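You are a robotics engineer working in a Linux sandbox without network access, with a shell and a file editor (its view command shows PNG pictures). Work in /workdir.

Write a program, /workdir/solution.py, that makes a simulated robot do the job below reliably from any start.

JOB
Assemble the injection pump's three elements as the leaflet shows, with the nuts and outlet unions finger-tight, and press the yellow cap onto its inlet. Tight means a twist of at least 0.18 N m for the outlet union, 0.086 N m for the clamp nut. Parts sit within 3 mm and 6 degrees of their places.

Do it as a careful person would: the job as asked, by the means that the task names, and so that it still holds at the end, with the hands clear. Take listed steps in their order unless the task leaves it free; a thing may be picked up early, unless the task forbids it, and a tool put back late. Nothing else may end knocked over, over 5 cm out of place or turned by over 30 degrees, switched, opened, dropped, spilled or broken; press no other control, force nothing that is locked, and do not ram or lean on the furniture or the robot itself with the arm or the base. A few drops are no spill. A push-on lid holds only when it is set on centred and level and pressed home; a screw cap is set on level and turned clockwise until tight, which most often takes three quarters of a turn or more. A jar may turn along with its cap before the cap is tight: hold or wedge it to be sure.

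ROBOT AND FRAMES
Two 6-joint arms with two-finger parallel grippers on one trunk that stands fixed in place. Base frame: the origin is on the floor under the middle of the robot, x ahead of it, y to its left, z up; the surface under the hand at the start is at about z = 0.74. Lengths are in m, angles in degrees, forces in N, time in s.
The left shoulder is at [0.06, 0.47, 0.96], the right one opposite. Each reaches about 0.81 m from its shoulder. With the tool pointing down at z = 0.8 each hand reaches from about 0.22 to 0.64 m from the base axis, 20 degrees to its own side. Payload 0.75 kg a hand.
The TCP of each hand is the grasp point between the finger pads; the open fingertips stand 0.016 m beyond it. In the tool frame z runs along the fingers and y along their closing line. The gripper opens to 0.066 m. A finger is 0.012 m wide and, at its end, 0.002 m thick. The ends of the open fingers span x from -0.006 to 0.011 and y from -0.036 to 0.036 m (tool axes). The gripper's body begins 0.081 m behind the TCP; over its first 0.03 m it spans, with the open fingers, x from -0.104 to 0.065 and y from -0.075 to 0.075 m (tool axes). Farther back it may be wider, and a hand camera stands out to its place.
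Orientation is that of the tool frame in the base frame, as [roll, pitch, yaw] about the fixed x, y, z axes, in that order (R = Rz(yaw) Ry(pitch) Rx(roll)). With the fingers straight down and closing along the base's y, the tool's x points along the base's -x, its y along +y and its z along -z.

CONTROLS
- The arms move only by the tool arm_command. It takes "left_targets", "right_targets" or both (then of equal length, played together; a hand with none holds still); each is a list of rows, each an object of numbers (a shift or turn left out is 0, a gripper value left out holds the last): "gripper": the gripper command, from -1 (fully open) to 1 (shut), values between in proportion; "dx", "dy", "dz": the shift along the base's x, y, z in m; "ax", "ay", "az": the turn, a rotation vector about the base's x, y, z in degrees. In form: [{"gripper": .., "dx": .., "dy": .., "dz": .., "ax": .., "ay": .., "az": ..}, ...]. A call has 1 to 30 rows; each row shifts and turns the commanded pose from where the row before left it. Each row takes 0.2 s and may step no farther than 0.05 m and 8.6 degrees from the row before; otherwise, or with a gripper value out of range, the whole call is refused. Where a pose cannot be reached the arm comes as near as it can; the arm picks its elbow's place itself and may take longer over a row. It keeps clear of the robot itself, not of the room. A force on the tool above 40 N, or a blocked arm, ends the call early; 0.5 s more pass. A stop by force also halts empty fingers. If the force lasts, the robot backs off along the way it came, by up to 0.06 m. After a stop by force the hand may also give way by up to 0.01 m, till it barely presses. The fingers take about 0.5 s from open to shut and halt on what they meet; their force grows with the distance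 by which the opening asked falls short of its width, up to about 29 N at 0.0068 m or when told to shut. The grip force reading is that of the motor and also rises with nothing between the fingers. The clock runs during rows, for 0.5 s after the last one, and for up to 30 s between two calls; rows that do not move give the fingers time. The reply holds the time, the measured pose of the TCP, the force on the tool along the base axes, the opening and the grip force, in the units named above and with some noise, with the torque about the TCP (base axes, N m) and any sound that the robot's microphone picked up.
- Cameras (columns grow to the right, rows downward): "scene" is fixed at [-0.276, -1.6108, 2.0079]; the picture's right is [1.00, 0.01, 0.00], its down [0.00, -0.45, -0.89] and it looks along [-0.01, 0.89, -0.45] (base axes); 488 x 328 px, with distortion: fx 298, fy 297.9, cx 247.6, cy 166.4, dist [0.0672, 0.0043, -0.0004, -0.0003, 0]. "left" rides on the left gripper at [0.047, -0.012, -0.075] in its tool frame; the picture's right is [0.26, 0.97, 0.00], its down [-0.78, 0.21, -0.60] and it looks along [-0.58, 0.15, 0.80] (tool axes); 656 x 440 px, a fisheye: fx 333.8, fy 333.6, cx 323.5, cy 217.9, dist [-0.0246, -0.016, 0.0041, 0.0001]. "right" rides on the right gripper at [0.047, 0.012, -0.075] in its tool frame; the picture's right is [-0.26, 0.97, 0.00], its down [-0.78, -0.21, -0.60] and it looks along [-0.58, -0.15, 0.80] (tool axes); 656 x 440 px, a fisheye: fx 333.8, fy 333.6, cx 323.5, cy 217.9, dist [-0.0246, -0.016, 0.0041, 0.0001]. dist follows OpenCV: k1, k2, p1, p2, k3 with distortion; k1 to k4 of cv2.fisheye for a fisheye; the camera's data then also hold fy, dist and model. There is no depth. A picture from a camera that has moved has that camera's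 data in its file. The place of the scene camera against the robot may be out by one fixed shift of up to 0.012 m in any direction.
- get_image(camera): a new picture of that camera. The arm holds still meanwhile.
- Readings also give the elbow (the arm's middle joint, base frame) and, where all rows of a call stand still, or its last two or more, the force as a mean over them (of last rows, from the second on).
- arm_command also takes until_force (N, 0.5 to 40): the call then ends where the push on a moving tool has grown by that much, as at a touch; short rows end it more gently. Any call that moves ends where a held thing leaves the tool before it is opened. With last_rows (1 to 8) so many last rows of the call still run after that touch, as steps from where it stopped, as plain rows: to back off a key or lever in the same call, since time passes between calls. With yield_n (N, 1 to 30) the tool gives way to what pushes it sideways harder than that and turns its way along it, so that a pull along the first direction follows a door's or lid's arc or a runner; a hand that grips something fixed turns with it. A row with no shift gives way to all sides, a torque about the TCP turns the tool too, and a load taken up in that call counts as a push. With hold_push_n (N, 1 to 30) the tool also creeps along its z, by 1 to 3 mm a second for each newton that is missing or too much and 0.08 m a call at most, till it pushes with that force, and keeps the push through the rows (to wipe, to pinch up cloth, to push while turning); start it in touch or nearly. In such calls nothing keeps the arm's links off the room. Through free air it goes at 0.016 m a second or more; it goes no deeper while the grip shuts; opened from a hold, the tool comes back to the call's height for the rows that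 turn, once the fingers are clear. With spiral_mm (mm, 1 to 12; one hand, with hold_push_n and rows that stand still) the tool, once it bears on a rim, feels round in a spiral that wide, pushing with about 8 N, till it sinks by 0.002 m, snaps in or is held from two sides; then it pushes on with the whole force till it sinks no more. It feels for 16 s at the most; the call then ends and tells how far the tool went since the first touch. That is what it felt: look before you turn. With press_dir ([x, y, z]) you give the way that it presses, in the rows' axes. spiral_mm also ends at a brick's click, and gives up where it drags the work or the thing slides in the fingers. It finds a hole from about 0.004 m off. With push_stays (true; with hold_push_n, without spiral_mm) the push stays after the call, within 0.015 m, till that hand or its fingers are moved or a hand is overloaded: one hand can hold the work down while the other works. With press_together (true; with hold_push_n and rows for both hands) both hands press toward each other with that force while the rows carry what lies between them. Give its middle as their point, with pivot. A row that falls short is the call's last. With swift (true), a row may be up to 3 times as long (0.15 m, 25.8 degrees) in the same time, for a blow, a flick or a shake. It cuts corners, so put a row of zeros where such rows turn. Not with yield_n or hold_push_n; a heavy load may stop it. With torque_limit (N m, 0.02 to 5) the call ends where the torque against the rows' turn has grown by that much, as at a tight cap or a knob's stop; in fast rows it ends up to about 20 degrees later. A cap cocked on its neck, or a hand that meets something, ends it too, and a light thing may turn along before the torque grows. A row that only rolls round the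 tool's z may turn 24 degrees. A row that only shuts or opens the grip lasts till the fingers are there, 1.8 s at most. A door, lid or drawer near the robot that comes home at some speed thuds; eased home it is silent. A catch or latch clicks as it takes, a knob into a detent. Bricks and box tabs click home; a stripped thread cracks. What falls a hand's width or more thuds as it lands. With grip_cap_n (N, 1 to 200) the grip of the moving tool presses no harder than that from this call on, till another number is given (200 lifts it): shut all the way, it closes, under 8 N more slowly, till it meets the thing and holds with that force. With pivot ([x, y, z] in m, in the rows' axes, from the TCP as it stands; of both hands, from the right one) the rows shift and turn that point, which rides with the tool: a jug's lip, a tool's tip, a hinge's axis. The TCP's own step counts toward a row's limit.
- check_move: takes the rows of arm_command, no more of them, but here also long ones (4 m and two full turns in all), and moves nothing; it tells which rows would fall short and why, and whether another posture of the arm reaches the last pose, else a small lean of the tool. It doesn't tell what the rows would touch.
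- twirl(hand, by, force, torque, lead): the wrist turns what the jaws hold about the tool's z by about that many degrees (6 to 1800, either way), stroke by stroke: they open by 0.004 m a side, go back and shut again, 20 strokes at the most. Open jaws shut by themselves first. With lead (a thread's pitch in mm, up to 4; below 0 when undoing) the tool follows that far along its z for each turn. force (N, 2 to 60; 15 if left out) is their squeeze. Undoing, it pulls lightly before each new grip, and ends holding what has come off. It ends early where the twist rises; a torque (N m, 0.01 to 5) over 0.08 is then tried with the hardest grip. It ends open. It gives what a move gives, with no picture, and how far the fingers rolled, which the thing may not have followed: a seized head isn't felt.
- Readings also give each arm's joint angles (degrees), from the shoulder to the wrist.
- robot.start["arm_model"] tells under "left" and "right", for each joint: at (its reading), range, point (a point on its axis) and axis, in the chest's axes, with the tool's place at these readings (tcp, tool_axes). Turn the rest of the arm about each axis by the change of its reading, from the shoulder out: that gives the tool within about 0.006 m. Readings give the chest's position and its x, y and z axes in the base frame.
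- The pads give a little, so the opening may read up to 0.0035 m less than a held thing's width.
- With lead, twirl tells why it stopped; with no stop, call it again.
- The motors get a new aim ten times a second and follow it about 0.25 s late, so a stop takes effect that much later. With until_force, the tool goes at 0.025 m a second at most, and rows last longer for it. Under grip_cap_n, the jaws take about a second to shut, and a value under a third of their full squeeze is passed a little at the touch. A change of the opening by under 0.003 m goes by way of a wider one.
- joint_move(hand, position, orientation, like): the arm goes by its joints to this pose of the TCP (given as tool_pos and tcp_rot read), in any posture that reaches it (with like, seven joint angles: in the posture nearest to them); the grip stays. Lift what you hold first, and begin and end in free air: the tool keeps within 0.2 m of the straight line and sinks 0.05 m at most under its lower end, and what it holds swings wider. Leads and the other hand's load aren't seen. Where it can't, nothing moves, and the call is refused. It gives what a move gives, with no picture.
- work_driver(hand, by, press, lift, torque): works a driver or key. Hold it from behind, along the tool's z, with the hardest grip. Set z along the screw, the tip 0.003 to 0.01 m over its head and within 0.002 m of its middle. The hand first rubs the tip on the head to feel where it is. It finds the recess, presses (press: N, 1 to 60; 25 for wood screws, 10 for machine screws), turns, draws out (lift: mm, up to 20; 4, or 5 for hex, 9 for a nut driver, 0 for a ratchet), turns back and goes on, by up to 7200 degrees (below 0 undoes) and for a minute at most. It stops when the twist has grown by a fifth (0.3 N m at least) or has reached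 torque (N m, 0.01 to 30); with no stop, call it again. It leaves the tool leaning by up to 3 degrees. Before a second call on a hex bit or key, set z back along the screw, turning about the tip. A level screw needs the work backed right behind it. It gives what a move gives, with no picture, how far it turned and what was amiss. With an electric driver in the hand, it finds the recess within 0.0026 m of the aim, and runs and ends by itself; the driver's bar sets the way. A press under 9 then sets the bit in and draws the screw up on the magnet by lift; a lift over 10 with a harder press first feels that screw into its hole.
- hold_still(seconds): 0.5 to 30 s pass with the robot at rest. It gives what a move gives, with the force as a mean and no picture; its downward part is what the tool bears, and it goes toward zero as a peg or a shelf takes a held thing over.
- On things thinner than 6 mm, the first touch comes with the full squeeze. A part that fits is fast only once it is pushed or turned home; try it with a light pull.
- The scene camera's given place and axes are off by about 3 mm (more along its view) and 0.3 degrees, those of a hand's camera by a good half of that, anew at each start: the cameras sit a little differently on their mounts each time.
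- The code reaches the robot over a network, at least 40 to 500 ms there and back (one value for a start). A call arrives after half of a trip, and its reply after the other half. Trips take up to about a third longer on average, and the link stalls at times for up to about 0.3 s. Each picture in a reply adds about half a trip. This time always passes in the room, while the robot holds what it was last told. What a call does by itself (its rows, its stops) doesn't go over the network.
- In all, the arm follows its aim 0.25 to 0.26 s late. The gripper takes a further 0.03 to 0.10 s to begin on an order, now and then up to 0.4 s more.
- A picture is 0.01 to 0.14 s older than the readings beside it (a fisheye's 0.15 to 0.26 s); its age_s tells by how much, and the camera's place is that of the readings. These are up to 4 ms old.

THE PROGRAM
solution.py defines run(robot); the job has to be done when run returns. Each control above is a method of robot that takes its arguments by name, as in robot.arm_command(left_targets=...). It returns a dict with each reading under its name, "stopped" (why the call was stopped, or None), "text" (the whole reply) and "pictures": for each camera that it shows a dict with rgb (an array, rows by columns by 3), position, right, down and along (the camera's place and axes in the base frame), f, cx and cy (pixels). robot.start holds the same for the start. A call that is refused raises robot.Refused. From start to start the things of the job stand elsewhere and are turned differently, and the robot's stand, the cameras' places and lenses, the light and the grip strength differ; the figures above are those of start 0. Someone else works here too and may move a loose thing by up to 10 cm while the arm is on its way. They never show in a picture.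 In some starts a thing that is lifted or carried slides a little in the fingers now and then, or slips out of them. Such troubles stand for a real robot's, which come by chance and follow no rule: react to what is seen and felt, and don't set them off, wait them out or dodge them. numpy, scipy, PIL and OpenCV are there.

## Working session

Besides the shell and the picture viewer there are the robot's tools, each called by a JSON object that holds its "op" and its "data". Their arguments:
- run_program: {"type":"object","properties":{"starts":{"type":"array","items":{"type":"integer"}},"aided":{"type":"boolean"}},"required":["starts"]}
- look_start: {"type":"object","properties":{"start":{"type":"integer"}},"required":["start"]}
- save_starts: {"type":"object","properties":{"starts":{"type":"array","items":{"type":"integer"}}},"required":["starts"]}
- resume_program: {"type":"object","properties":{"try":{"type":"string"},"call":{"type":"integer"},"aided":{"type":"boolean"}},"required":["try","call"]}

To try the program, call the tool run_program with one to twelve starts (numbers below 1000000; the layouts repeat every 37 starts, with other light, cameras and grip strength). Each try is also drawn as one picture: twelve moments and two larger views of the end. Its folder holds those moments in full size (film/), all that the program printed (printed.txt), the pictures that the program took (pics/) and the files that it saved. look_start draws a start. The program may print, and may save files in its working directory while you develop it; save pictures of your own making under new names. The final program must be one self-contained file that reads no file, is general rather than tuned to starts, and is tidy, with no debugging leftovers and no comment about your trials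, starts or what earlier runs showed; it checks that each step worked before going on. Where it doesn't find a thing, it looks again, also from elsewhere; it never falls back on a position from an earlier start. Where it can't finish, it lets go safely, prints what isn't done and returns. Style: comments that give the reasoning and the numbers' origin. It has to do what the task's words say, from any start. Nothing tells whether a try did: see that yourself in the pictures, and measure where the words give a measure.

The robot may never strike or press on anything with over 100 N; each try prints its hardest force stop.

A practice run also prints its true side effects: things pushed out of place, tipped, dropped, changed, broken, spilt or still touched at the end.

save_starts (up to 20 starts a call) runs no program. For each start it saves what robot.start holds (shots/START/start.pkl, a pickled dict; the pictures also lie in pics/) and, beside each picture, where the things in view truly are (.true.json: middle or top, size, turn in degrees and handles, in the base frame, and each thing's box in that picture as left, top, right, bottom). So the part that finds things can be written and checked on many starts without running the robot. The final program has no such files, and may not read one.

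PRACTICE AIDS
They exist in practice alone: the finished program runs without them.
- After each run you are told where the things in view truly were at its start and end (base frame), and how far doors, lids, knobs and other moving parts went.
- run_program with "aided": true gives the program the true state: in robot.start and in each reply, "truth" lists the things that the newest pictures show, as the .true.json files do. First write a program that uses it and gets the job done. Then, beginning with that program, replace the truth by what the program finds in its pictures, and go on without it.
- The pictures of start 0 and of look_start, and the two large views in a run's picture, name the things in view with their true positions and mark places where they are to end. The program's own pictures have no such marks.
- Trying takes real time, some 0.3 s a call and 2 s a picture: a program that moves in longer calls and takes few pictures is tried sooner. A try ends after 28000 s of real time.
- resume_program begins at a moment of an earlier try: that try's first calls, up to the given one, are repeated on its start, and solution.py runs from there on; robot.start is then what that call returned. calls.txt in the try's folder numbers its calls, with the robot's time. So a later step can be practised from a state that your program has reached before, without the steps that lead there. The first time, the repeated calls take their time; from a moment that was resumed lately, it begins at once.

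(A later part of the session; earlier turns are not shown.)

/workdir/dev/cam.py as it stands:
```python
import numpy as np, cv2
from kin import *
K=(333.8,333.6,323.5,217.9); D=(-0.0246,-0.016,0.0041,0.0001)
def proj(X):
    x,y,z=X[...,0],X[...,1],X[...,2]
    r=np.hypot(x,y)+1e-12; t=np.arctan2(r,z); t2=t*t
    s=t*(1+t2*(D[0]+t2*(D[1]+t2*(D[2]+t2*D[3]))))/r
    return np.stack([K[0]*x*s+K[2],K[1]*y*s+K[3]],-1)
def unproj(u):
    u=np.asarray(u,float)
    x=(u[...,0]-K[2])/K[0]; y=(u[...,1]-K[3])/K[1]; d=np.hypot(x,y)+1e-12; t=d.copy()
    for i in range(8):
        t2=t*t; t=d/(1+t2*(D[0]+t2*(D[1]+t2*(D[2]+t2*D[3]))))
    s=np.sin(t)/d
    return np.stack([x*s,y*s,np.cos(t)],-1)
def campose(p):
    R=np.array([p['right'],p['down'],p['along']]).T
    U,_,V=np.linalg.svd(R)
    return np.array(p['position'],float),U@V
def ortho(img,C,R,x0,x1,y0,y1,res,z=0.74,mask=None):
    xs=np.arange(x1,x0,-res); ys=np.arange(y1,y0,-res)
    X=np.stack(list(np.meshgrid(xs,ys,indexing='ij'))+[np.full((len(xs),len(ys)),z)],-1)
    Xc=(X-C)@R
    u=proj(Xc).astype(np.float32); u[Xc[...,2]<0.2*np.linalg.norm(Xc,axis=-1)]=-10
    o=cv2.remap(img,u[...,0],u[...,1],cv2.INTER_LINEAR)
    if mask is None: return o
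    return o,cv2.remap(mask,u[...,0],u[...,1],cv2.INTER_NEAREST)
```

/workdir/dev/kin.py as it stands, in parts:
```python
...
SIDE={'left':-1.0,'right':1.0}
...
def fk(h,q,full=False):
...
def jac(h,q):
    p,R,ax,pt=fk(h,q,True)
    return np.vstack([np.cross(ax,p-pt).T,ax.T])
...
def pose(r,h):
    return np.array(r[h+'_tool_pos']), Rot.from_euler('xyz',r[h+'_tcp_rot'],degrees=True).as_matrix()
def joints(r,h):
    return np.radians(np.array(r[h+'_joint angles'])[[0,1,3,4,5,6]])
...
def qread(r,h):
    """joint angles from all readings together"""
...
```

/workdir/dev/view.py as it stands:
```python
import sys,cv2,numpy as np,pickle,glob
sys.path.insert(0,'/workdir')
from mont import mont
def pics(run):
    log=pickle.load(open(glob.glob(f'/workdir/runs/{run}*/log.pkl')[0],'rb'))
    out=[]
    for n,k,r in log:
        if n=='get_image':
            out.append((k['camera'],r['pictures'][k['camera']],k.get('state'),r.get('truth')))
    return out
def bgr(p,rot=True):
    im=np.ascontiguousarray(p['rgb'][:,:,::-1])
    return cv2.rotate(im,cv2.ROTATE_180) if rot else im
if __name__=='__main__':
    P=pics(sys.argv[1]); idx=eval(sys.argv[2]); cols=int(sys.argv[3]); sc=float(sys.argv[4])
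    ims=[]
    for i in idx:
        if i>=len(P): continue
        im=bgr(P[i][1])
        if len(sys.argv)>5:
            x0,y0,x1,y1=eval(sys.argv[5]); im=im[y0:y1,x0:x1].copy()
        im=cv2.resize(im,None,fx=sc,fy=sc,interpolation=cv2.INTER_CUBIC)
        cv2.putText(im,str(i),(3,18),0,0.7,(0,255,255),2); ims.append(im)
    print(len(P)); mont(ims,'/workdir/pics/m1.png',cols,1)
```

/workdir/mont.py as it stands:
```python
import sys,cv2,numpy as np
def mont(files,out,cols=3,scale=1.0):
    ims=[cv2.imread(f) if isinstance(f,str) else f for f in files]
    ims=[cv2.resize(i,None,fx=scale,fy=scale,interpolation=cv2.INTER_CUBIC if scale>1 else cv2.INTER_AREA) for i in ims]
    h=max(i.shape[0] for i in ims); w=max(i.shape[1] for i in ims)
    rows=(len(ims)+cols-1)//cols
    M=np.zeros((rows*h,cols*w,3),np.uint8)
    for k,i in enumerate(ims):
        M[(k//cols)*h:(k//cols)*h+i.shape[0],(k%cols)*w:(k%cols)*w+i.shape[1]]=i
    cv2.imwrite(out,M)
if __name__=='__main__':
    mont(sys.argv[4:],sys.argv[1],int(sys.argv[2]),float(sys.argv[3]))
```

```bash
cd /workdir; cat > dev/t3.py <<'E'
import pickle,numpy as np
from kin import *
np.set_printoptions(precision=2,suppress=True,linewidth=170)
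o=pickle.load(open('/workdir/runs/007_start0/out.pkl','rb'))
q0=None
for tag,r in o:
    q=qread(r,'left'); p,R=pose(r,'left')
    tau=jac('left',q).T@np.r_[r['left_wrist_force'],r['left_torque']]
    if q0 is None: q0=q
    if tag in('down1','down1uf','down1x4','jm','tiny','other'): print('%-9s'%tag,'%.1f'%r['t'],'q',np.degrees(q-q0),'tau',tau)
E
cd dev; python3 t3.py; python3 -c "
import pickle;s=pickle.load(open('/workdir/shots/0/start.pkl','rb'));print(s['arm_model']['left'])"
```

```text
tiny      18.6 q [ 0.02  0.14 -0.31  0.03 -0.06 -0.01] tau [-0.05 -0.02  1.39 -0.09  1.06 -0.07]
tiny      19.7 q [ 0.02  0.15 -0.33  0.06 -0.08 -0.07] tau [ 0.28  0.26  1.63 -0.01  1.17 -0.03]
tiny      20.7 q [ 0.03  0.16 -0.34  0.06 -0.09 -0.07] tau [ 0.11  0.04  1.26 -0.02  0.97 -0.02]
tiny      21.7 q [ 0.02  0.18 -0.37  0.06 -0.08 -0.07] tau [ 0.56 -0.17  0.97  0.05  0.8  -0.03]
tiny      22.8 q [ 0.03  0.18 -0.38  0.05 -0.09 -0.06] tau [ 0.35 -0.12  1.02  0.05  0.85 -0.01]
tiny      23.8 q [ 0.04  0.19 -0.39  0.05 -0.09 -0.06] tau [-0.31 -0.73  0.4  -0.11  0.54 -0.05]
tiny      24.9 q [ 0.04  0.2  -0.39  0.05 -0.1  -0.06] tau [ 0.02 -0.87  0.27 -0.06  0.48 -0.06]
tiny      25.9 q [ 0.04  0.22 -0.41  0.05 -0.11 -0.06] tau [ 0.47 -0.17  0.79  0.05  0.66 -0.02]
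tiny      26.9 q [ 0.04  0.23 -0.45  0.05 -0.08 -0.06] tau [-0.09 -0.28  0.55 -0.07  0.51 -0.03]
tiny      28.0 q [ 0.04  0.24 -0.44  0.05 -0.08 -0.06] tau [ 0.55  0.02  0.9   0.04  0.69 -0.04]
other     75.6 q [ 0.09  0.52 -0.5   0.03 -0.41 -0.07] tau [-0.31  0.22  0.48 -0.11  0.14 -0.04]
other     76.7 q [ 0.09  0.52 -0.53  0.03 -0.35 -0.07] tau [ 0.63  0.72  0.85  0.04  0.31 -0.03]
other     77.7 q [ 0.09  0.52 -0.53  0.03 -0.35 -0.07] tau [-0.59  0.6   0.69 -0.18  0.21 -0.05]
other     78.7 q [ 0.09  0.52 -0.53  0.03 -0.35 -0.07] tau [ 0.84 -0.15  0.27  0.1   0.12 -0.03]
other     79.7 q [ 0.09  0.54 -0.57  0.03 -0.32 -0.07] tau [ 0.79  0.8   0.92  0.11  0.35 -0.01]
other     80.8 q [ 0.09  0.54 -0.57  0.03 -0.32 -0.07] tau [ 0.23  0.68  0.91 -0.03  0.38 -0.03]
down1     81.8 q [ 0.09  0.54 -0.57  0.03 -0.32 -0.07] tau [ 0.26  0.27  0.9   0.02  0.56 -0.02]
down1     82.9 q [ 0.09  0.54 -0.57  0.03 -0.32 -0.07] tau [-0.61 -0.95 -0.41 -0.08  0.02  0.01]
down1     83.9 q [ 0.08  0.53 -0.24  0.03 -0.67 -0.08] tau [-0.17 -1.55 -2.52  0.   -1.27  0.01]
down1     84.9 q [ 0.09  0.52 -0.11  0.03 -0.81 -0.08] tau [ 0.06 -1.35 -2.19  0.08 -1.09  0.03]
down1     86.0 q [ 0.09  0.53 -0.09  0.03 -1.02 -0.08] tau [ 0.07 -2.19 -2.8   0.05 -1.31  0.01]
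down1     87.0 q [ 0.1   0.52  0.01  0.03 -1.11 -0.08] tau [-0.24 -1.81 -2.36 -0.01 -1.09 -0.01]
down1     88.0 q [ 0.1   0.53  0.02  0.03 -1.18 -0.08] tau [-0.38 -1.13 -1.53 -0.   -0.68  0.03]
down1     89.0 q [ 0.09  0.56  0.04  0.03 -1.29 -0.08] tau [-0.17 -1.07 -1.55  0.01 -0.68  0.01]
down1     90.1 q [ 0.1   0.54  0.33  0.03 -1.52 -0.08] tau [ 0.08 -1.6  -2.27 -0.02 -1.06 -0.05]
down1     91.2 q [ 0.1   0.55  0.66  0.04 -1.83 -0.09] tau [ 0.22 -2.03 -2.44  0.02 -1.08 -0.03]
down1     92.2 q [ 0.1   0.56  0.69  0.03 -1.83 -0.09] tau [ 0.29 -1.36 -0.59  0.01  0.06 -0.04]
down1     93.4 q [ 0.12  0.57  0.94  0.04 -2.2  -0.08] tau [ 0.31 -2.04 -2.2   0.04 -0.89 -0.03]
down1     94.4 q [ 0.12  0.61  0.9   0.04 -2.21 -0.08] tau [-0.14 -1.25 -0.27 -0.06  0.18 -0.03]
down1     95.5 q [ 0.12  0.62  0.93  0.04 -2.31 -0.08] tau [ 0.57 -1.77 -1.1   0.07 -0.17 -0.03]
down1uf   96.5 q [ 0.11  0.63  1.28  0.13 -2.72 -0.15] tau [ 0.64 -2.98 -2.81  0.13 -1.08  0.  ]
down1uf   97.5 q [ 0.11  0.63  1.52  0.13 -2.91 -0.15] tau [-0.05 -1.75 -2.04 -0.   -0.87 -0.  ]
down1uf   98.6 q [ 0.11  0.64  1.54  0.13 -2.92 -0.15] tau [ 0.6  -1.3   0.02  0.08  0.41 -0.02]
down1uf   99.6 q [ 0.11  0.63  1.58  0.13 -2.92 -0.15] tau [ 0.11 -1.71 -0.35 -0.01  0.24 -0.03]
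down1uf   100.7 q [ 0.12  0.66  1.75  0.13 -3.29 -0.15] tau [ 0.43 -2.69 -2.43  0.02 -0.9  -0.07]
down1uf   101.7 q [ 0.11  0.67  1.8   0.16 -3.32 -0.16] tau [ 0.39 -2.3  -1.98  0.02 -0.67 -0.04]
down1uf   102.8 q [ 0.12  0.7   2.19  0.16 -3.7  -0.17] tau [-0.26 -2.56 -2.41 -0.03 -0.92 -0.01]
down1uf   103.8 q [ 0.12  0.73  2.2   0.16 -3.72 -0.17] tau [ 0.25 -1.65 -0.65  0.01  0.07 -0.04]
down1uf   104.8 q [ 0.12  0.96  2.25  0.16 -3.79 -0.17] tau [ 0.33 -0.67  0.57 -0.01  0.67 -0.04]
down1uf   105.9 q [ 0.11  1.06  2.22  0.16 -4.   -0.17] tau [-0.09 -2.27 -1.04  0.04 -0.04  0.03]
down1uf   106.9 q [ 0.12  1.09  2.22  0.14 -4.11 -0.16] tau [ 0.13 -1.18 -1.09 -0.03 -0.32 -0.07]
down1uf   107.9 q [ 0.12  1.14  2.3   0.14 -4.22 -0.16] tau [-0.21 -1.45 -0.95 -0.07 -0.17 -0.03]
down1uf   109.0 q [ 0.13  1.24  2.28  0.14 -4.33 -0.16] tau [ 0.09 -2.08 -1.11 -0.05 -0.14 -0.07]
down1uf   110.0 q [ 0.12  1.24  2.43  0.25 -4.59 -0.27] tau [-0.77 -2.25 -2.03 -0.14 -0.73 -0.04]
down1x4   126.2 q [ 0.13  1.9   4.31  0.44 -7.   -0.47] tau [ 0.09 -1.86 -1.08  0.03 -0.17  0.01]
down1x4   128.0 q [ 0.14  1.94  4.31  0.44 -7.02 -0.47] tau [-0.01 -2.07 -1.49 -0.01 -0.39 -0.03]
down1x4   129.6 q [ 0.14  1.95  4.39  0.44 -7.13 -0.47] tau [-1.02 -1.55 -0.89 -0.17 -0.14 -0.02]
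down1x4   131.3 q [ 0.16  2.16  4.4   0.44 -7.23 -0.47] tau [ 0.43 -1.22 -0.03  0.01  0.38 -0.05]
down1x4   132.9 q [ 0.16  2.18  4.42  0.44 -7.41 -0.47] tau [-0.3  -1.88 -1.46 -0.02 -0.42  0.02]
down1x4   134.5 q [ 0.15  2.2   4.48  0.44 -7.44 -0.47] tau [-0.76 -1.82 -1.27 -0.12 -0.32 -0.01]
down1x4   136.2 q [ 0.14  2.22  4.68  0.5  -7.75 -0.5 ] tau [ 0.23 -2.26 -2.23 -0.01 -0.83 -0.04]
down1x4   137.8 q [ 0.14  2.25  4.83  0.59 -7.92 -0.6 ] tau [ 0.45 -2.16 -2.01  0.07 -0.69 -0.02]
down1x4   139.4 q [ 0.14  2.25  4.91  0.59 -7.99 -0.6 ] tau [-0.13 -1.61 -0.66  0.05 -0.02  0.05]
down1x4   141.1 q [ 0.16  2.41  4.91  0.53 -8.01 -0.56] tau [ 0.16 -1.27  0.06 -0.02  0.43 -0.03]
down1x4   142.7 q [ 0.14  2.47  4.89  0.44 -8.04 -0.48] tau [ 0.09 -1.4  -0.36  0.07  0.21  0.04]
down1x4   144.3 q [ 0.15  2.5   4.9   0.44 -8.2  -0.48] tau [ 0.63 -1.41 -1.33  0.1  -0.44 -0.01]
down1x4   146.0 q [ 0.15  2.52  4.97  0.53 -8.35 -0.57] tau [-0.06 -1.92 -1.96 -0.06 -0.72 -0.06]
down1x4   147.6 q [ 0.18  2.52  5.14  0.54 -8.61 -0.57] tau [ 0.08 -2.44 -2.19 -0.02 -0.76 -0.03]
jm        148.8 q [ 0.32  2.    0.71 -1.77 -0.61  1.53] tau [-0.59  3.06  1.79 -0.09  0.36  0.01]
jm        149.8 q [ 0.36  1.94  0.63 -1.86 -0.49  1.63] tau [-0.78  3.02  1.85 -0.11  0.39  0.02]
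jm        150.9 q [ 0.39  1.93  0.55 -1.86 -0.49  1.61] tau [-0.28  2.62  1.38 -0.    0.16  0.02]
jm        151.9 q [ 0.39  1.92  0.49 -1.86 -0.49  1.61] tau [-0.73  3.38  1.73 -0.08  0.23  0.04]
jm        152.9 q [ 0.4   1.88  0.47 -1.89 -0.46  1.62] tau [-0.44  2.77  1.5  -0.06  0.21  0.01]
jm        154.0 q [ 0.38  1.86  0.4  -1.89 -0.4   1.61] tau [-0.06  2.37  1.1   0.03  0.06  0.05]
jm        155.0 q [ 0.39  1.82  0.39 -1.89 -0.42  1.62] tau [-0.24  2.97  1.36  0.02  0.1   0.03]
jm        156.1 q [ 0.38  1.77  0.39 -1.89 -0.4   1.61] tau [ 0.17  2.04  0.77  0.07 -0.09  0.02]
{'at': [42.18, 13.3, 0.0, 80.51, -0.03, 87.18, 41.97], 'range': [[-175.0, 175.0], [-104.0, 70.0], [0.0, 0.0], [2.0, 178.0], [-175.0, 175.0], [-105.0, 126.0], [-175.0, 175.0]], 'point': [[0.06, 0.47, -0.048], [0.06, 0.47, 0.0], [0.06, 0.47, 0.0], [0.1541, 0.3847, 0.2783], [0.302, 0.2507, 0.265], [0.3759, 0.1837, 0.2583], [0.3746, 0.185, 0.1536]], 'axis': [[0.0, 0.0, -1.0], [0.6715, 0.741, 0.0], [0.0, 0.0, 0.0], [0.6715, 0.741, 0.0], [-0.7394, 0.67, 0.0664], [0.6715, 0.741, 0.0005], [0.0124, -0.012, 0.9999]], 'slides': [False, False, False, False, False, False, False], 'tcp': [0.3735, 0.1861, 0.0586], 'tool_axes': [[-0.9999, 0.0028, 0.0117], [0.0029, 0.9999, 0.0119], [-0.0116, 0.012, -0.9999]]}
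```

```bash
cd /workdir/dev; cat > t3.py <<'E'
import pickle,numpy as np
from kin import *
from cam import *
np.set_printoptions(precision=4,suppress=True,linewidth=190)
for i in range(0,20):
    s=pickle.load(open(f'/workdir/shots/{i}/start.pkl','rb'))
    o=[]
    for h in SIDE:
        q=joints(s,h); p,R=pose(s,h); p1,R1=fk(h,q); C,Rc=campose(s['pictures'][h])
        o.append('%s %s %s e%.1f cam%s'%(h[0],np.round(p,3),np.array(s[h+'_tcp_rot']),1000*np.linalg.norm(p-p1),np.round((C-p)@R*1000,1)))
    if i<8: print(i,s['chest position'],s['arm_model']['left']['point'][1],*o)
    else: print(i,s['chest position'],s['chest axes'][0],s['arm_model']['left']['point'][1],[s['pictures'][h]['f'] for h in SIDE],s['pictures']['left']['cx'],s['pictures']['left']['dist'])
print({k:v for k,v in s['pictures']['left'].items() if k!='rgb'})
E
python3 t3.py
```

```text
0 [0.0, -0.0001, 0.9598] [0.06, 0.47, 0.0] l [0.374 0.186 1.018] [179.3  -0.7 179.8] e0.6 cam[ 46.6 -11.7 -75.5] r [ 0.28  -0.07   1.072] [-179.2   -0.4 -179.7] e0.8 cam[ 46.7  12.2 -74.9]
1 [-0.0001, 0.0002, 0.9599] [0.06, 0.47, 0.0] l [0.399 0.222 1.019] [179.4  -0.7 179.9] e0.5 cam[ 46.9 -11.5 -75.5] r [ 0.28  -0.068  1.076] [-179.2   -0.4 -179.7] e0.8 cam[ 46.7  12.6 -75.1]
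2 [-0.0, -0.0, 0.9602] [0.06, 0.47, 0.0] l [0.31  0.734 1.062] [-178.9   -1.1 -179.8] e0.7 cam[ 47.3 -13.2 -75.1] r [ 0.272 -0.098  1.088] [-179.1   -0.4 -179.8] e1.1 cam[ 47.7  12.6 -74.9]
3 [-0.0, -0.0, 0.9601] [0.06, 0.47, 0.0] l [0.298 0.19  1.119] [179.4  -0.5 179.9] e0.6 cam[ 46.7 -11.2 -75.2] r [ 0.336 -0.101  1.018] [-179.3   -0.6 -179.7] e0.8 cam[ 46.2  13.1 -75.1]
4 [0.0001, 0.0001, 0.9599] [0.06, 0.47, 0.0] l [0.356 0.218 1.019] [179.4  -0.6 179.9] e0.7 cam[ 48.3 -13.1 -75.2] r [ 0.279 -0.075  1.071] [-179.2   -0.5 -179.8] e0.7 cam[ 47.6  13.  -75.1]
5 [0.0001, -0.0001, 0.9601] [0.06, 0.47, 0.0] l [0.319 0.152 1.019] [179.3  -0.5 179.8] e0.6 cam[ 48.  -12.5 -75.3] r [ 0.339 -0.096  1.046] [-179.3   -0.4 -179.8] e0.6 cam[ 47.7  12.8 -75.3]
6 [-0.0003, -0.0001, 0.96] [0.06, 0.47, 0.0] l [0.301 0.185 1.128] [179.4  -0.5 179.8] e0.6 cam[ 47.9 -13.1 -75.2] r [ 0.342 -0.086  1.018] [-179.2   -0.6 -179.8] e0.4 cam[ 47.5  12.9 -75. ]
7 [-0.0, 0.0, 0.96] [0.06, 0.47, 0.0] l [0.312 0.167 1.084] [179.4  -0.6 179.7] e0.5 cam[ 46.5 -13.5 -75.3] r [ 0.328 -0.13   1.048] [-179.4   -0.4 -179.7] e0.5 cam[ 47.7  11.9 -75.1]
8 [-0.0001, 0.0, 0.96] [1.0, 0.0, 0.0] [0.06, 0.47, 0.0] [333.8, 333.8] 323.5 [-0.0246 -0.016   0.0041  0.0001]
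9 [-0.0001, -0.0002, 0.9599] [1.0, 0.0, 0.0] [0.06, 0.47, 0.0] [333.8, 333.8] 323.5 [-0.0246 -0.016   0.0041  0.0001]
10 [0.0001, 0.0001, 0.9599] [1.0, 0.0, 0.0] [0.06, 0.47, 0.0] [333.8, 333.8] 323.5 [-0.0246 -0.016   0.0041  0.0001]
11 [0.0, 0.0002, 0.9601] [1.0, 0.0, 0.0] [0.06, 0.47, 0.0] [333.8, 333.8] 323.5 [-0.0246 -0.016   0.0041  0.0001]
12 [-0.0002, 0.0, 0.9599] [1.0, 0.0, 0.0] [0.06, 0.47, 0.0] [333.8, 333.8] 323.5 [-0.0246 -0.016   0.0041  0.0001]
13 [0.0, 0.0001, 0.9599] [1.0, 0.0, 0.0] [0.06, 0.47, 0.0] [333.8, 333.8] 323.5 [-0.0246 -0.016   0.0041  0.0001]
14 [0.0, -0.0001, 0.96] [1.0, 0.0, 0.0] [0.06, 0.47, 0.0] [333.8, 333.8] 323.5 [-0.0246 -0.016   0.0041  0.0001]
15 [-0.0, 0.0002, 0.96] [1.0, 0.0, 0.0] [0.06, 0.47, 0.0] [333.8, 333.8] 323.5 [-0.0246 -0.016   0.0041  0.0001]
16 [-0.0, -0.0, 0.96] [1.0, 0.0, 0.0] [0.06, 0.47, 0.0] [333.8, 333.8] 323.5 [-0.0246 -0.016   0.0041  0.0001]
17 [-0.0001, -0.0, 0.9599] [1.0, 0.0, 0.0] [0.06, 0.47, 0.0] [333.8, 333.8] 323.5 [-0.0246 -0.016   0.0041  0.0001]
18 [-0.0, -0.0002, 0.9599] [1.0, 0.0, 0.0] [0.06, 0.47, 0.0] [333.8, 333.8] 323.5 [-0.0246 -0.016   0.0041  0.0001]
19 [-0.0002, -0.0001, 0.96] [1.0, 0.0, 0.0] [0.06, 0.47, 0.0] [333.8, 333.8] 323.5 [-0.0246 -0.016   0.0041  0.0001]
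{'position': array([0.2199, 0.1013, 1.1466]), 'right': array([-0.2523,  0.9676,  0.0144]), 'down': array([0.7813, 0.195 , 0.5928]), 'along': array([ 0.5708,  0.1608, -0.8052]), 'f': 333.8, 'cx': 323.5, 'cy': 217.9, 'fy': 333.6, 'dist': array([-0.0246, -0.016 ,  0.0041,  0.0001]), 'model': 'fisheye', 'age_s': 0.182}
```

```bash
mkdir -p /workdir/src; cd /workdir; cat > src/10_kin.py <<'E'
import itertools

import cv2
import numpy as np
from scipy.spatial.transform import Rotation

MM = 0.001
DEG = np.pi / 180
UP = np.array([0.0, 0.0, 1.0])
HANDS = ('left', 'right')


# ---------------------------------------------------------------- poses and kinematics

def rot_x(a):
    c, s = np.cos(a), np.sin(a)
    return np.array([[1, 0, 0], [0, c, -s], [0, s, c]])


def rot_y(a):
    c, s = np.cos(a), np.sin(a)
    return np.array([[c, 0, s], [0, 1, 0], [-s, 0, c]])


def rot_z(a):
    c, s = np.cos(a), np.sin(a)
    return np.array([[c, -s, 0], [s, c, 0], [0, 0, 1]])


def turn(vector):
    return cv2.Rodrigues(np.array(vector, float))[0]


def turn_of(matrix):
    return Rotation.from_matrix(matrix).as_rotvec()


def pose(place=(0, 0, 0), axes=np.eye(3)):
    out = np.eye(4)
    out[:3, :3], out[:3, 3] = axes, place
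    return out


def inverse(p):
    return pose(-p[:3, :3].T @ p[:3, 3], p[:3, :3].T)


def apply(p, points):
    return np.asarray(points) @ p[:3, :3].T + p[:3, 3]


def nudge(p, twist):
    """The pose shifted by twist[:3] and turned about its own origin by twist[3:] (outer axes)."""
    return pose(p[:3, 3] + twist[:3], turn(twist[3:]) @ p[:3, :3])


def gap(p, ref):
    """The twist that nudges ref into p."""
    return np.r_[p[:3, 3] - ref[:3, 3], turn_of(p[:3, :3] @ ref[:3, :3].T)]


def lifted(p, height):
    return pose(p[:3, 3] + height * UP, p[:3, :3])


def yaw_of(p):
    return np.arctan2(p[1, 0] - p[0, 1], p[0, 0] + p[1, 1])


def wrap(angle, period=2 * np.pi):
    return (angle + period / 2) % period - period / 2


def leaning(heading, lean):
    """Tool axes that lean from straight down toward a heading, with the camera underneath."""
    return rot_z(heading) @ rot_y(np.pi - lean)


# Link sizes as robot.start["arm_model"] gives them. The arms mirror each other.
MIRROR = {'left': -1.0, 'right': 1.0}
SHOULDER = {'left': np.array([0.06, 0.47, 0.96]), 'right': np.array([0.06, -0.47, 0.96])}
UPPER_ARM = np.array([0.06, 0.0, 0.3])
FOREARM = 0.3
WRIST_TO_TCP = 0.1997


def chain(hand, q):
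    """Tool pose, elbow and wrist centre for six joint angles."""
    m = MIRROR[hand]
    upper = rot_z(m * q[0]) @ rot_y(q[1])
    fore = upper @ rot_y(q[2])
    elbow = SHOULDER[hand] + upper @ UPPER_ARM
    wrist = elbow + FOREARM * fore[:, 2]
    axes = fore @ rot_z(m * q[3]) @ rot_y(q[4]) @ rot_z(m * q[5])
    return pose(wrist + WRIST_TO_TCP * axes[:, 2], axes), elbow, wrist


def forward(hand, q):
    return chain(hand, q)[0]


def jacobian(hand, q):
    here = forward(hand, q)
    return np.array([gap(forward(hand, q + d), here) for d in np.eye(6) * 1e-5]).T / 1e-5


def backward(hand, tool):
    """Joint angles for a tool pose (elbow up, wrist bent down), or None beyond reach."""
    m = MIRROR[hand]
    w = tool[:3, 3] - WRIST_TO_TCP * tool[:3, 2] - SHOULDER[hand]
    upper, crank = np.linalg.norm(UPPER_ARM), np.arctan2(UPPER_ARM[0], UPPER_ARM[2])
    cosine = (w @ w - upper ** 2 - FOREARM ** 2) / (2 * upper * FOREARM)
    if abs(cosine) > 1:
        return None
    bend, waist = np.arccos(cosine), np.arctan2(w[1], w[0])
    shoulder = (np.arctan2(np.hypot(w[0], w[1]), w[2]) - crank
                - np.arctan2(FOREARM * np.sin(bend), upper + FOREARM * np.cos(bend)))
    r = (rot_z(waist) @ rot_y(shoulder + bend + crank)).T @ tool[:3, :3]
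    return np.array([m * waist, shoulder, bend + crank, m * np.arctan2(r[1, 2], r[0, 2]),
                     np.arccos(np.clip(r[2, 2], -1, 1)), m * np.arctan2(r[2, 1], -r[2, 0])])


def bearing(hand, point):
    """Heading from a shoulder to a point."""
    d = np.asarray(point) - SHOULDER[hand]
    return np.arctan2(d[1], d[0])


def read_joints(reply, hand):
    """Joint angles of a reply; they come in tenths of a degree, so the tool pose refines them."""
    coarse = np.radians(np.delete(reply[hand + '_joint angles'], 2))
    axes = Rotation.from_euler('xyz', reply[hand + '_tcp_rot'], degrees=True).as_matrix()
    miss = gap(pose(reply[hand + '_tool_pos'], axes), forward(hand, coarse))
    weight = np.r_[[1 / (0.1 * MM)] * 3, [1 / (0.06 * DEG)] * 3]
    system = np.vstack([jacobian(hand, coarse) * weight[:, None], np.eye(6) / (0.06 * DEG)])
    return coarse + np.linalg.lstsq(system, np.r_[miss * weight, np.zeros(6)], rcond=None)[0]

E
cat > src/30_arm.py <<'E'

# ---------------------------------------------------------------- moving a soft arm precisely

class Arm:
    """One arm: its readings, their calibration, and moves that make up for the joints' friction."""

    def __init__(self, robot, hand):
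        self.robot, self.hand = robot, hand
        self.offset = np.zeros(6)       # true joint angles minus readings
        self.mount = np.eye(4)          # camera in the tool frame
        # A joint only moves once its command leads it by a certain angle. Rows: falling, rising.
        # These are typical values; every free move updates them.
        self.lead = np.array([[-0.15, -1.5, -0.6, -0.3, -0.4, -0.3],
                              [0.15, 0.3, 0.3, 0.3, 0.35, 0.3]]) * DEG
        self.note(robot.start)
        self.aim = self.q.copy()        # commanded joint angles
        self.aim_known = False

    def note(self, reply):
        self.reply = reply
        self.q = read_joints(reply, self.hand)
        self.width = reply[self.hand + '_grip_width']

    def tool(self):
        return forward(self.hand, self.q + self.offset)

    def joints_for(self, tool):
        q = backward(self.hand, tool)
        return None if q is None else q - self.offset

    def sync(self):
        """Rows add to the last command, which no reading gives; a joint move sets it anew."""
        aim = self.q + self.lead.mean(0)
        tool = forward(self.hand, aim)
        angles = Rotation.from_matrix(tool[:3, :3]).as_euler('xyz', degrees=True)
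        self.note(self.robot.joint_move(hand=self.hand, position=list(tool[:3, 3]), orientation=list(angles),
                                        like=list(np.insert(aim / DEG, 2, 0.0))))
        self.aim, self.aim_known = aim, True

    def play(self, aims, grips=None, **options):
        """Command these joint angles, one row each (split where a row would be too long)."""
        rows, before = [], forward(self.hand, self.aim)
        for k, aim in enumerate(aims):
            whole = gap(forward(self.hand, aim), before)
            parts = int(max(np.linalg.norm(whole[:3]) / 0.04, np.linalg.norm(whole[3:]) / (7 * DEG))) + 1
            for q in np.linspace(self.aim, aim, parts + 1)[1:]:
                after = forward(self.hand, q)
                step = gap(after, before) * np.repeat([1, 1 / DEG], 3)
                rows.append(dict(zip(('dx', 'dy', 'dz', 'ax', 'ay', 'az'), map(float, step))))
                if grips is not None and grips[k] is not None:
                    rows[-1]['gripper'] = float(grips[k])
                before = after
            self.aim = np.array(aim)
        for k in range(0, len(rows), 30):
            reply = self.robot.arm_command(**{self.hand + '_targets': rows[k:k + 30]}, **options)
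            self.note(reply)
            if reply['stopped'] or any('out of reach' in key for key in reply):
                self.aim, self.aim_known = self.q + self.lead.mean(0), False
                return False
        return True

    def follow(self, path, learn=True, slack=0.04 * DEG):
        """Run through joint angles, each joint's command leading it in the way it has to go."""
        aims, aim, reached = [], self.aim, self.q.copy()
        way = np.zeros(6, int)
        for q in path:
            moving = np.abs(q - reached) > slack
            way = np.where(moving, np.sign(q - reached), way).astype(int)
            reached = np.where(moving, q, reached)
            aim = np.where(way == 0, aim, reached + np.where(way > 0, self.lead[1], self.lead[0]))
            aims.append(aim)
        done = self.play(aims)
        if done and learn:
            short = np.clip(reached - self.q, -0.6 * DEG, 0.6 * DEG)
            self.lead[1] += np.where(way > 0, 0.6, 0.2) * short * (way != 0)
            self.lead[0] += np.where(way < 0, 0.6, 0.2) * short * (way != 0)
        return done

E
cat > build.py <<'E'
import glob
open('/workdir/lib.py','w').write(''.join(open(f).read() for f in sorted(glob.glob('/workdir/src/*.py'))))
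E
python3 build.py
cat > dev/tap.py <<'E'
import pickle,time
class Tap:
    """logs every call (pictures included) to log.pkl"""
    def __init__(s,robot):
        s._r=robot; s.start=robot.start; s.Refused=robot.Refused; s.log=[('start',{},robot.start)]; s.t0=time.time(); s.state=robot.start; s.n=0
    def __getattr__(s,name):
        f=getattr(s._r,name)
        def g(**k):
            r=f(**k); s.n+=1
            if 'left_tool_pos' in r: s.state=r
            s.log.append((name,dict(k,state=s.state if name=='get_image' else None,wall=time.time()-s.t0),r)); return r
        return g
    def save(s): pickle.dump(s.log,open('log.pkl','wb')); print('wall %.0f calls %d'%(time.time()-s.t0,s.n))
E
cat > solution.py <<'E'
import sys; sys.path[:0]=['/workdir','/workdir/dev']
from lib import *
from tap import Tap
import pickle
np.set_printoptions(precision=2,suppress=True,linewidth=170)
def go(a,T,n=None):
    q=a.joints_for(T); n=n or int(np.abs(q-a.q).max()/(5*DEG))+2
    s=np.linspace(0,1,n+1)[1:]; s=s*s*(3-2*s)
    a.follow(a.q+s[:,None]*(q-a.q))
    return gap(a.tool(),T)*np.repeat([1000,1/DEG],3)
def run(robot):
    R=Tap(robot)
    try:
        L,Rt=Arm(R,'left'),Arm(R,'right')
        L.offset=np.array([.78,0,-.56,-3.66,.11,-.36])*DEG; Rt.offset=np.array([-.45,-.9,.43,3.27,-3.23,-.8])*DEG
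        L.sync(); Rt.sync()
        print(go(Rt,pose([0.33,-0.30,1.0],leaning(0,0))),go(L,pose([0.30,0.22,0.95],leaning(0,0))))
        for a in (L,Rt):
            for g in (-1,-0.5,0,0.4,0.7,1,-1):
                a.play([a.aim],[g]); print(a.hand,g,a.width); R.get_image(camera=a.hand)
        print(go(Rt,pose([0.36,-0.14,1.08],leaning(60*DEG,53*DEG))))
        L.play([L.aim],[0.3])
        for az in (-120,-75,-30,15,60,105):
            print(go(L,pose([0.40,0.07,1.07],leaning(az*DEG,0))),L.q/DEG); R.get_image(camera='right')
        for az in (105,60,-30):
            print(go(L,pose([0.385,0.03,0.98],leaning(az*DEG,0))),L.q/DEG); R.get_image(camera='right')
        print(go(Rt,pose([0.33,-0.30,1.0],leaning(0,0))))
        print(go(L,pose([0.5,0.1,1.05],leaning(-40*DEG,20*DEG))))
        rec=[]
        for k,(y,le) in enumerate([(-0.02,42),(0.03,35),(0.08,30),(0.03,35)]):
            for z in (1.02,0.98,0.965,0.957,0.952,0.948,0.944,0.940,0.92):
                T=pose([0.565,y,z],leaning(bearing('left',[0.565,y,0]),le*DEG))
                q0=L.q.copy(); e=go(L,T); print(z,e,(L.q-L.joints_for(T))/DEG)
            print(L.lead/DEG)
            go(L,pose([0.565,y,1.0],leaning(bearing('left',[0.565,y,0]),le*DEG)))
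    finally: R.save()
E
python3 -c "
from lib import *
for z in (1.02,0.92):
  for y,le in [(-0.02,42),(0.03,35),(0.08,30)]: print(backward('left',pose([0.565,y,z],leaning(bearing('left',[0.565,y,0]),le*DEG))))
for az in (-120,-75,-30,15,60,105): print(backward('left',pose([0.40,0.07,1.07],leaning(az*DEG,0)))/DEG)
print(backward('right',pose([0.36,-0.14,1.08],leaning(60*DEG,53*DEG)))/DEG)
"
```

```text
None
[ 7.16723261e-01  8.36063197e-01  5.09539621e-01  9.12700221e-18
  1.18512460e+00 -2.87149035e-17]
[ 6.57606756e-01  7.13218426e-01  7.05918802e-01 -1.76045200e-17
  1.19885665e+00  4.82186249e-17]
[ 7.70323928e-01  8.96121229e-01  7.81989193e-01  2.28430974e-16
  7.30443946e-01 -3.36240125e-16]
[7.16723261e-01 8.06220600e-01 9.00944771e-01 1.15279688e-17
 8.23562044e-01 3.69602054e-17]
[ 6.57606756e-01  7.20063154e-01  1.02839302e+00 -2.14661470e-17
  8.69537700e-01  1.19468116e-17]Traceback (most recent call last):
  File "<string>", line 5, in <module>
    for az in (-120,-75,-30,15,60,105): print(backward('left',pose([0.40,0.07,1.07],leaning(az*DEG,0)))/DEG)
                                              ~~~~~~~~~~~~~~~~~~~~~~~~~~~~~~~~~~~~~~~~~~~~~~~~~~~~~~~~~^~~~
TypeError: unsupported operand type(s) for /: 'NoneType' and 'float'
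```

```bash
cd /workdir; sed -i 's/pose(\[0.36,-0.14,1.08\],leaning(60\*DEG,53\*DEG))/pose([0.31,-0.06,1.10],leaning(75*DEG,53*DEG))/; s/\[0.40,0.07,1.07\]/[0.33,0.14,1.02]/; s/\[0.385,0.03,0.98\]/[0.32,0.07,0.97]/; s/(1.02,0.98,0.965/(0.99,0.975,0.965/; s/pose(\[0.565,y,1.0\]/pose([0.565,y,0.99]/; s/(-120,-75,-30,15,60,105)/(-105,-60,-15,30,75)/; s/(105,60,-30)/(75,30,-15)/; s/\[0.5,0.1,1.05\]/[0.48,0.12,1.02]/' solution.py
python3 -c "
from lib import *
for z in (0.99,):
  for y,le in [(-0.02,42),(0.03,35),(0.08,30)]: print(backward('left',pose([0.565,y,z],leaning(bearing('left',[0.565,y,0]),le*DEG)))/DEG)
for az in (-105,75): print(backward('left',pose([0.33,0.14,1.02],leaning(az*DEG,0)))/DEG,backward('left',pose([0.32,0.07,0.97],leaning(az*DEG,0)))/DEG)
print(backward('right',pose([0.31,-0.06,1.10],leaning(75*DEG,53*DEG)))/DEG)
print(backward('left',pose([0.48,0.12,1.02],leaning(-40*DEG,20*DEG)))/DEG)
"
```

```text
[ 4.41363100e+01  5.17144037e+01  3.06951307e+01  1.05844846e-14
  5.55904656e+01 -1.48967079e-14]
[4.10652179e+01 4.56427245e+01 3.92425274e+01 5.58838236e-16
 6.01147481e+01 8.19466093e-16]
[ 3.76780917e+01  3.98877462e+01  4.79666539e+01 -1.06283936e-15
  6.21456000e+01 -5.75719334e-17]
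[ 5.07105931e+01  1.32083643e+01  8.03566037e+01  5.70844313e-15
  8.64350320e+01 -5.42894069e+01] [ 5.69761324e+01  2.46136350e+01  7.26732515e+01  5.25885977e-15
  8.27131135e+01 -4.80238676e+01]
[ 5.07105931e+01  1.32083643e+01  8.03566037e+01 -5.70844313e-15
  8.64350320e+01  1.25710593e+02] [ 5.69761324e+01  2.46136350e+01  7.26732515e+01 -5.25885977e-15
  8.27131135e+01  1.31976132e+02]
[ 50.8031726   -5.02446705 103.44275316  33.81565938  36.02837245
 -43.57740572]
[39.77781338 24.36435684 65.80242304  0.08095517 69.83337709 -0.23669667]
```

{"op": "run_program", "data": {"starts": [0]}}

```text
start 0: the program ran to its end; ended at 131 s after 92 calls; force stops 0; side effects: none; picture: runs/008_start0/film.png
truly, at the start (base frame, m): flanged barrel middle [0.65, 0.363, 0.776], turned -90.0 degrees; valve seat middle [0.453, 0.29, 0.751], turned -72.0 degrees; delivery valve middle [0.495, 0.353, 0.759], turned -90.0 degrees; delivery spring middle [0.498, -0.182, 0.755], turned -103.0 degrees; flanged barrel middle [0.65, 0.305, 0.776], turned -90.0 degrees; valve seat middle [0.529, 0.255, 0.751], turned -97.0 degrees; delivery valve middle [0.495, 0.295, 0.759], turned -90.0 degrees; delivery spring middle [0.495, -0.239, 0.755], turned -89.0 degrees; flanged barrel middle [0.65, 0.247, 0.776], turned -90.0 degrees; valve seat middle [0.443, 0.117, 0.751], turned -79.0 degrees; delivery valve middle [0.495, 0.237, 0.759], turned -90.0 degrees; delivery spring middle [0.503, -0.289, 0.755], turned -84.0 degrees; clamp plate middle [0.65, -0.28, 0.759], turned -90.0 degrees; outlet union middle [0.676, -0.125, 0.769], turned -80.0 degrees; outlet union middle [0.575, -0.222, 0.769], turned -90.0 degrees; outlet union middle [0.578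, -0.331, 0.769], turned -101.0 degrees
truly, at the end (base frame, m): flanged barrel middle [0.65, 0.363, 0.776], turned -90.0 degrees; valve seat middle [0.453, 0.29, 0.751], turned -72.0 degrees; delivery valve middle [0.495, 0.353, 0.759], turned -90.0 degrees; flanged barrel middle [0.65, 0.305, 0.776], turned -90.0 degrees; valve seat middle [0.529, 0.255, 0.751], turned -97.0 degrees; delivery valve middle [0.495, 0.295, 0.759], turned -90.0 degrees; delivery spring middle [0.495, -0.239, 0.755], turned -89.0 degrees; flanged barrel middle [0.65, 0.247, 0.776], turned -90.0 degrees; valve seat middle [0.443, 0.117, 0.751], turned -79.0 degrees; delivery valve middle [0.495, 0.237, 0.759], turned -90.0 degrees; delivery spring middle [0.503, -0.289, 0.755], turned -84.0 degrees; clamp plate middle [0.65, -0.28, 0.759], turned -90.0 degrees; outlet union middle [0.676, -0.125, 0.769], turned -80.0 degrees; outlet union middle [0.575, -0.222, 0.769], turned -90.0 degrees; outlet union middle [0.578, -0.331, 0.769], turned -101.0 degrees; clamp nut middle [0.546, -0.285, 0.746], turned -73.0 degrees
 [ 0.21 -0.7   0.2  -0.23 -0.15  0.24]]
0.99 [-3.36  2.38 -4.3   0.38  0.27  0.04] [ 0.08 -1.16  2.81 -0.19 -1.19  0.14]
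0.975 [-1.45  1.44 -1.9   0.23  0.03 -0.04] [ 0.02 -0.55  1.32 -0.14 -0.59 -0.03]
0.965 [-0.26  0.15 -4.71  0.5   0.38 -0.12] [ 0.02  0.51 -0.27 -0.05  0.39 -0.13]
0.957 [ 0.5   0.38 -4.28  0.23  0.06  0.05] [-0.01  0.26  0.26 -0.17 -0.32  0.06]
0.952 [ 0.3   0.16 -1.27  0.19 -0.04 -0.05] [ 0.01  0.14 -0.06 -0.14  0.01 -0.05]
0.948 [ 0.78 -0.4   3.21 -0.03 -0.25 -0.11] [-0.    0.04 -0.6  -0.07  0.36 -0.14]
0.944 [ 0.4  -0.08  4.6  -0.07 -0.08  0.06] [-0.01 -0.07 -0.71 -0.04  0.67  0.07]
0.94 [-0.93  0.9  -2.91  0.13  0.12 -0.1 ] [-0.02 -0.17  0.8   0.07 -0.45 -0.16]
0.92 [ 0.16  0.05 -1.42  0.21  0.31  0.01] [-0.03  0.36 -0.54  0.06  0.55 -0.03]
[[-0.16 -2.06 -0.96  0.02 -0.64  0.21]
 [ 0.19 -0.39  0.09  0.08  0.46  0.13]]
0.99 [-0.34  0.35  0.26 -0.02  0.22  0.32] [ 0.    0.01 -0.11 -0.03  0.27  0.37]
0.975 [-0.23 -0.45  1.64 -0.25 -0.07  0.03] [ 0.01 -0.16  0.05  0.14 -0.1   0.04]
0.965 [ 1.22 -1.22  1.43 -0.23 -0.03 -0.12] [-0.05  0.33 -0.82  0.27  0.32 -0.21]
0.957 [-1.87 -0.1  -0.64 -0.14 -0.09  0.02] [ 0.12 -0.5   1.07 -0.02 -0.73  0.16]
0.952 [ 0.29  0.2   0.88 -0.06 -0.31 -0.19] [-0.02 -0.21  0.3  -0.02 -0.38 -0.25]
0.948 [-0.13  0.07 -1.78  0.03  0.2  -0.14] [-0.06  0.14  0.02  0.23  0.01 -0.25]
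0.944 [-0.33  0.15 -0.09  0.06  0.27 -0.14] [-0.06  0.1  -0.25  0.25  0.41 -0.26]
0.94 [ 0.05  0.52 -0.16  0.12  0.06 -0.14] [-0.05  0.02 -0.04  0.06  0.14 -0.23]
0.92 [ 0.85 -0.37  0.26 -0.01  0.14  0.22] [-0.01  0.29 -0.61 -0.03  0.43  0.25]
[[-0.14 -2.14 -0.6  -0.12 -0.96  0.18]
 [ 0.2  -0.71  0.71  0.05 -0.11  0.3 ]]
0.99 [-0.84 -1.71  3.17 -0.31 -0.38 -0.12] [ 0.17 -0.27  0.08 -0.05 -0.3   0.06]
0.975 [-0.91  1.24 -4.85  0.35  0.36 -0.16] [-0.06 -0.05  0.84  0.12 -0.27 -0.27]
0.965 [-0.31  1.17  0.75  0.1   0.13 -0.11] [-0.09 -0.18  0.13  0.15  0.21 -0.25]
0.957 [-0.44  0.14 -2.08 -0.19  0.01  0.25] [ 0.03 -0.22  0.85 -0.04 -0.74  0.34]
0.952 [ 0.01 -0.43 -1.08  0.02  0.07  0.09] [ 0.04  0.17 -0.13 -0.06  0.03  0.17]
0.948 [ 0.08 -0.11  0.62  0.11 -0.03 -0.01] [ 0.03  0.08 -0.29 -0.12  0.26  0.04]
0.944 [-0.07 -0.33  0.22 -0.04 -0.04  0.14] [ 0.06 -0.   -0.02 -0.14 -0.04  0.25]
0.94 [-0.29 -0.33  1.11 -0.09 -0.08  0.03] [ 0.05 -0.13  0.07 -0.03 -0.07  0.09]
0.92 [ 0.54  1.36  0.75  0.13  0.12 -0.16] [-0.17 -0.04 -0.14  0.24  0.36 -0.44]
[[-0.07 -2.27 -0.73 -0.14 -0.75  0.17]
 [ 0.17 -0.5   0.15  0.17 -0.15  0.25]]
wall 126 calls 92
```

```bash
cd /workdir; head -42 runs/008_start0/printed.txt; python3 dev/view.py 008 "range(14,22)" 3 0.8
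```

```text
[-1.21 -1.36  2.19 -0.15 -0.4   0.18] [ 0.83 -1.26  0.7  -0.03 -0.16  0.15]
left -1 0.0658
left -0.5 0.0501
left 0 0.0329
left 0.4 0.0199
left 0.7 0.0102
left 1 0.0001
left -1 0.0662
right -1 0.0658
right -0.5 0.05
right 0 0.033
right 0.4 0.0201
right 0.7 0.0101
right 1 0.0
right -1 0.0657
[ 1.18 -1.67 -6.06 -0.76  0.62 -0.07]
[-0.1   1.99 -6.65  1.29  0.61 -0.07] [ 49.93  13.95  81.15   3.32  86.74 -53.98]
[-0.23 -1.84  3.54 -0.78 -0.12 -0.33] [49.92 12.95 80.61  4.06 86.21 -9.28]
[-0.98  2.78 -5.94  1.21  0.65  0.23] [49.92 13.68 81.39  3.4  86.73 36.31]
[-0.62 -0.87  0.69 -0.4  -0.06 -0.19] [49.97 13.02 81.06  3.87 86.03 80.91]
[ 0.41 -0.2   0.22 -0.13 -0.26 -0.08] [ 49.96  13.11  81.02   3.54  86.06 126.03]
[ 0.77 -1.07 -0.91  0.06 -0.01 -0.01] [ 56.21  24.95  72.86   3.62  82.68 132.34]
[-1.23  0.73 -4.07  0.23  0.43  0.02] [56.17 24.78 73.76  3.9  82.35 87.3 ]
[-0.61  0.17  0.49  0.09  0.12  0.09] [56.22 24.6  73.16  3.71 82.83 42.45]
[-0.71  0.11  0.61 -0.12 -0.04  0.08]
[-0.89  2.16 -3.82  0.56  0.42  0.05]
0.99 [ 2.35  0.57 -0.32  0.01  0.53  0.43] [-0.2   1.43 -2.86  0.13  1.82  0.34]
0.975 [ 1.05  0.24 -7.    0.51  0.2  -0.36] [-0.11  0.7  -0.21  0.18  0.01 -0.62]
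0.965 [-0.72 -1.38 -3.34 -0.06  0.16  0.09] [ 0.13  0.23  0.17 -0.04 -0.32  0.3 ]
0.957 [ 0.08 -0.41  0.04 -0.13  0.09 -0.06] [-0.03  0.12 -0.22  0.24  0.08 -0.13]
0.952 [ 1.04  0.72  3.06  0.   -0.1   0.35] [-0.02  0.01 -0.58 -0.37  0.49  0.44]
0.948 [ 1.15  0.53  1.34 -0.05 -0.2   0.28] [-0.03 -0.01 -0.16 -0.34 -0.01  0.35]
0.944 [ 0.23  1.72 -5.79  0.26  0.05 -0.35] [-0.18 -0.08  1.15  0.35 -0.86 -0.75]
0.94 [-0.58  0.8  -0.73  0.25  0.05 -0.2 ] [-0.03 -0.15  0.33  0.07  0.03 -0.31]
0.92 [ 0.17 -0.08  4.67 -0.12 -0.28 -0.21] [-0.03 -0.33 -0.13  0.12  0.18 -0.34]
[[-0.1  -2.24 -0.6  -0.05 -0.55  0.19]
 [ 0.21 -0.7   0.2  -0.23 -0.15  0.24]]
0.99 [-3.36  2.38 -4.3   0.38  0.27  0.04] [ 0.08 -1.16  2.81 -0.19 -1.19  0.14]
0.975 [-1.45  1.44 -1.9   0.23  0.03 -0.04] [ 0.02 -0.55  1.32 -0.14 -0.59 -0.03]
0.965 [-0.26  0.15 -4.71  0.5   0.38 -0.12] [ 0.02  0.51 -0.27 -0.05  0.39 -0.13]
0.957 [ 0.5   0.38 -4.28  0.23  0.06  0.05] [-0.01  0.26  0.26 -0.17 -0.32  0.06]
0.952 [ 0.3   0.16 -1.27  0.19 -0.04 -0.05] [ 0.01  0.14 -0.06 -0.14  0.01 -0.05]
22
```

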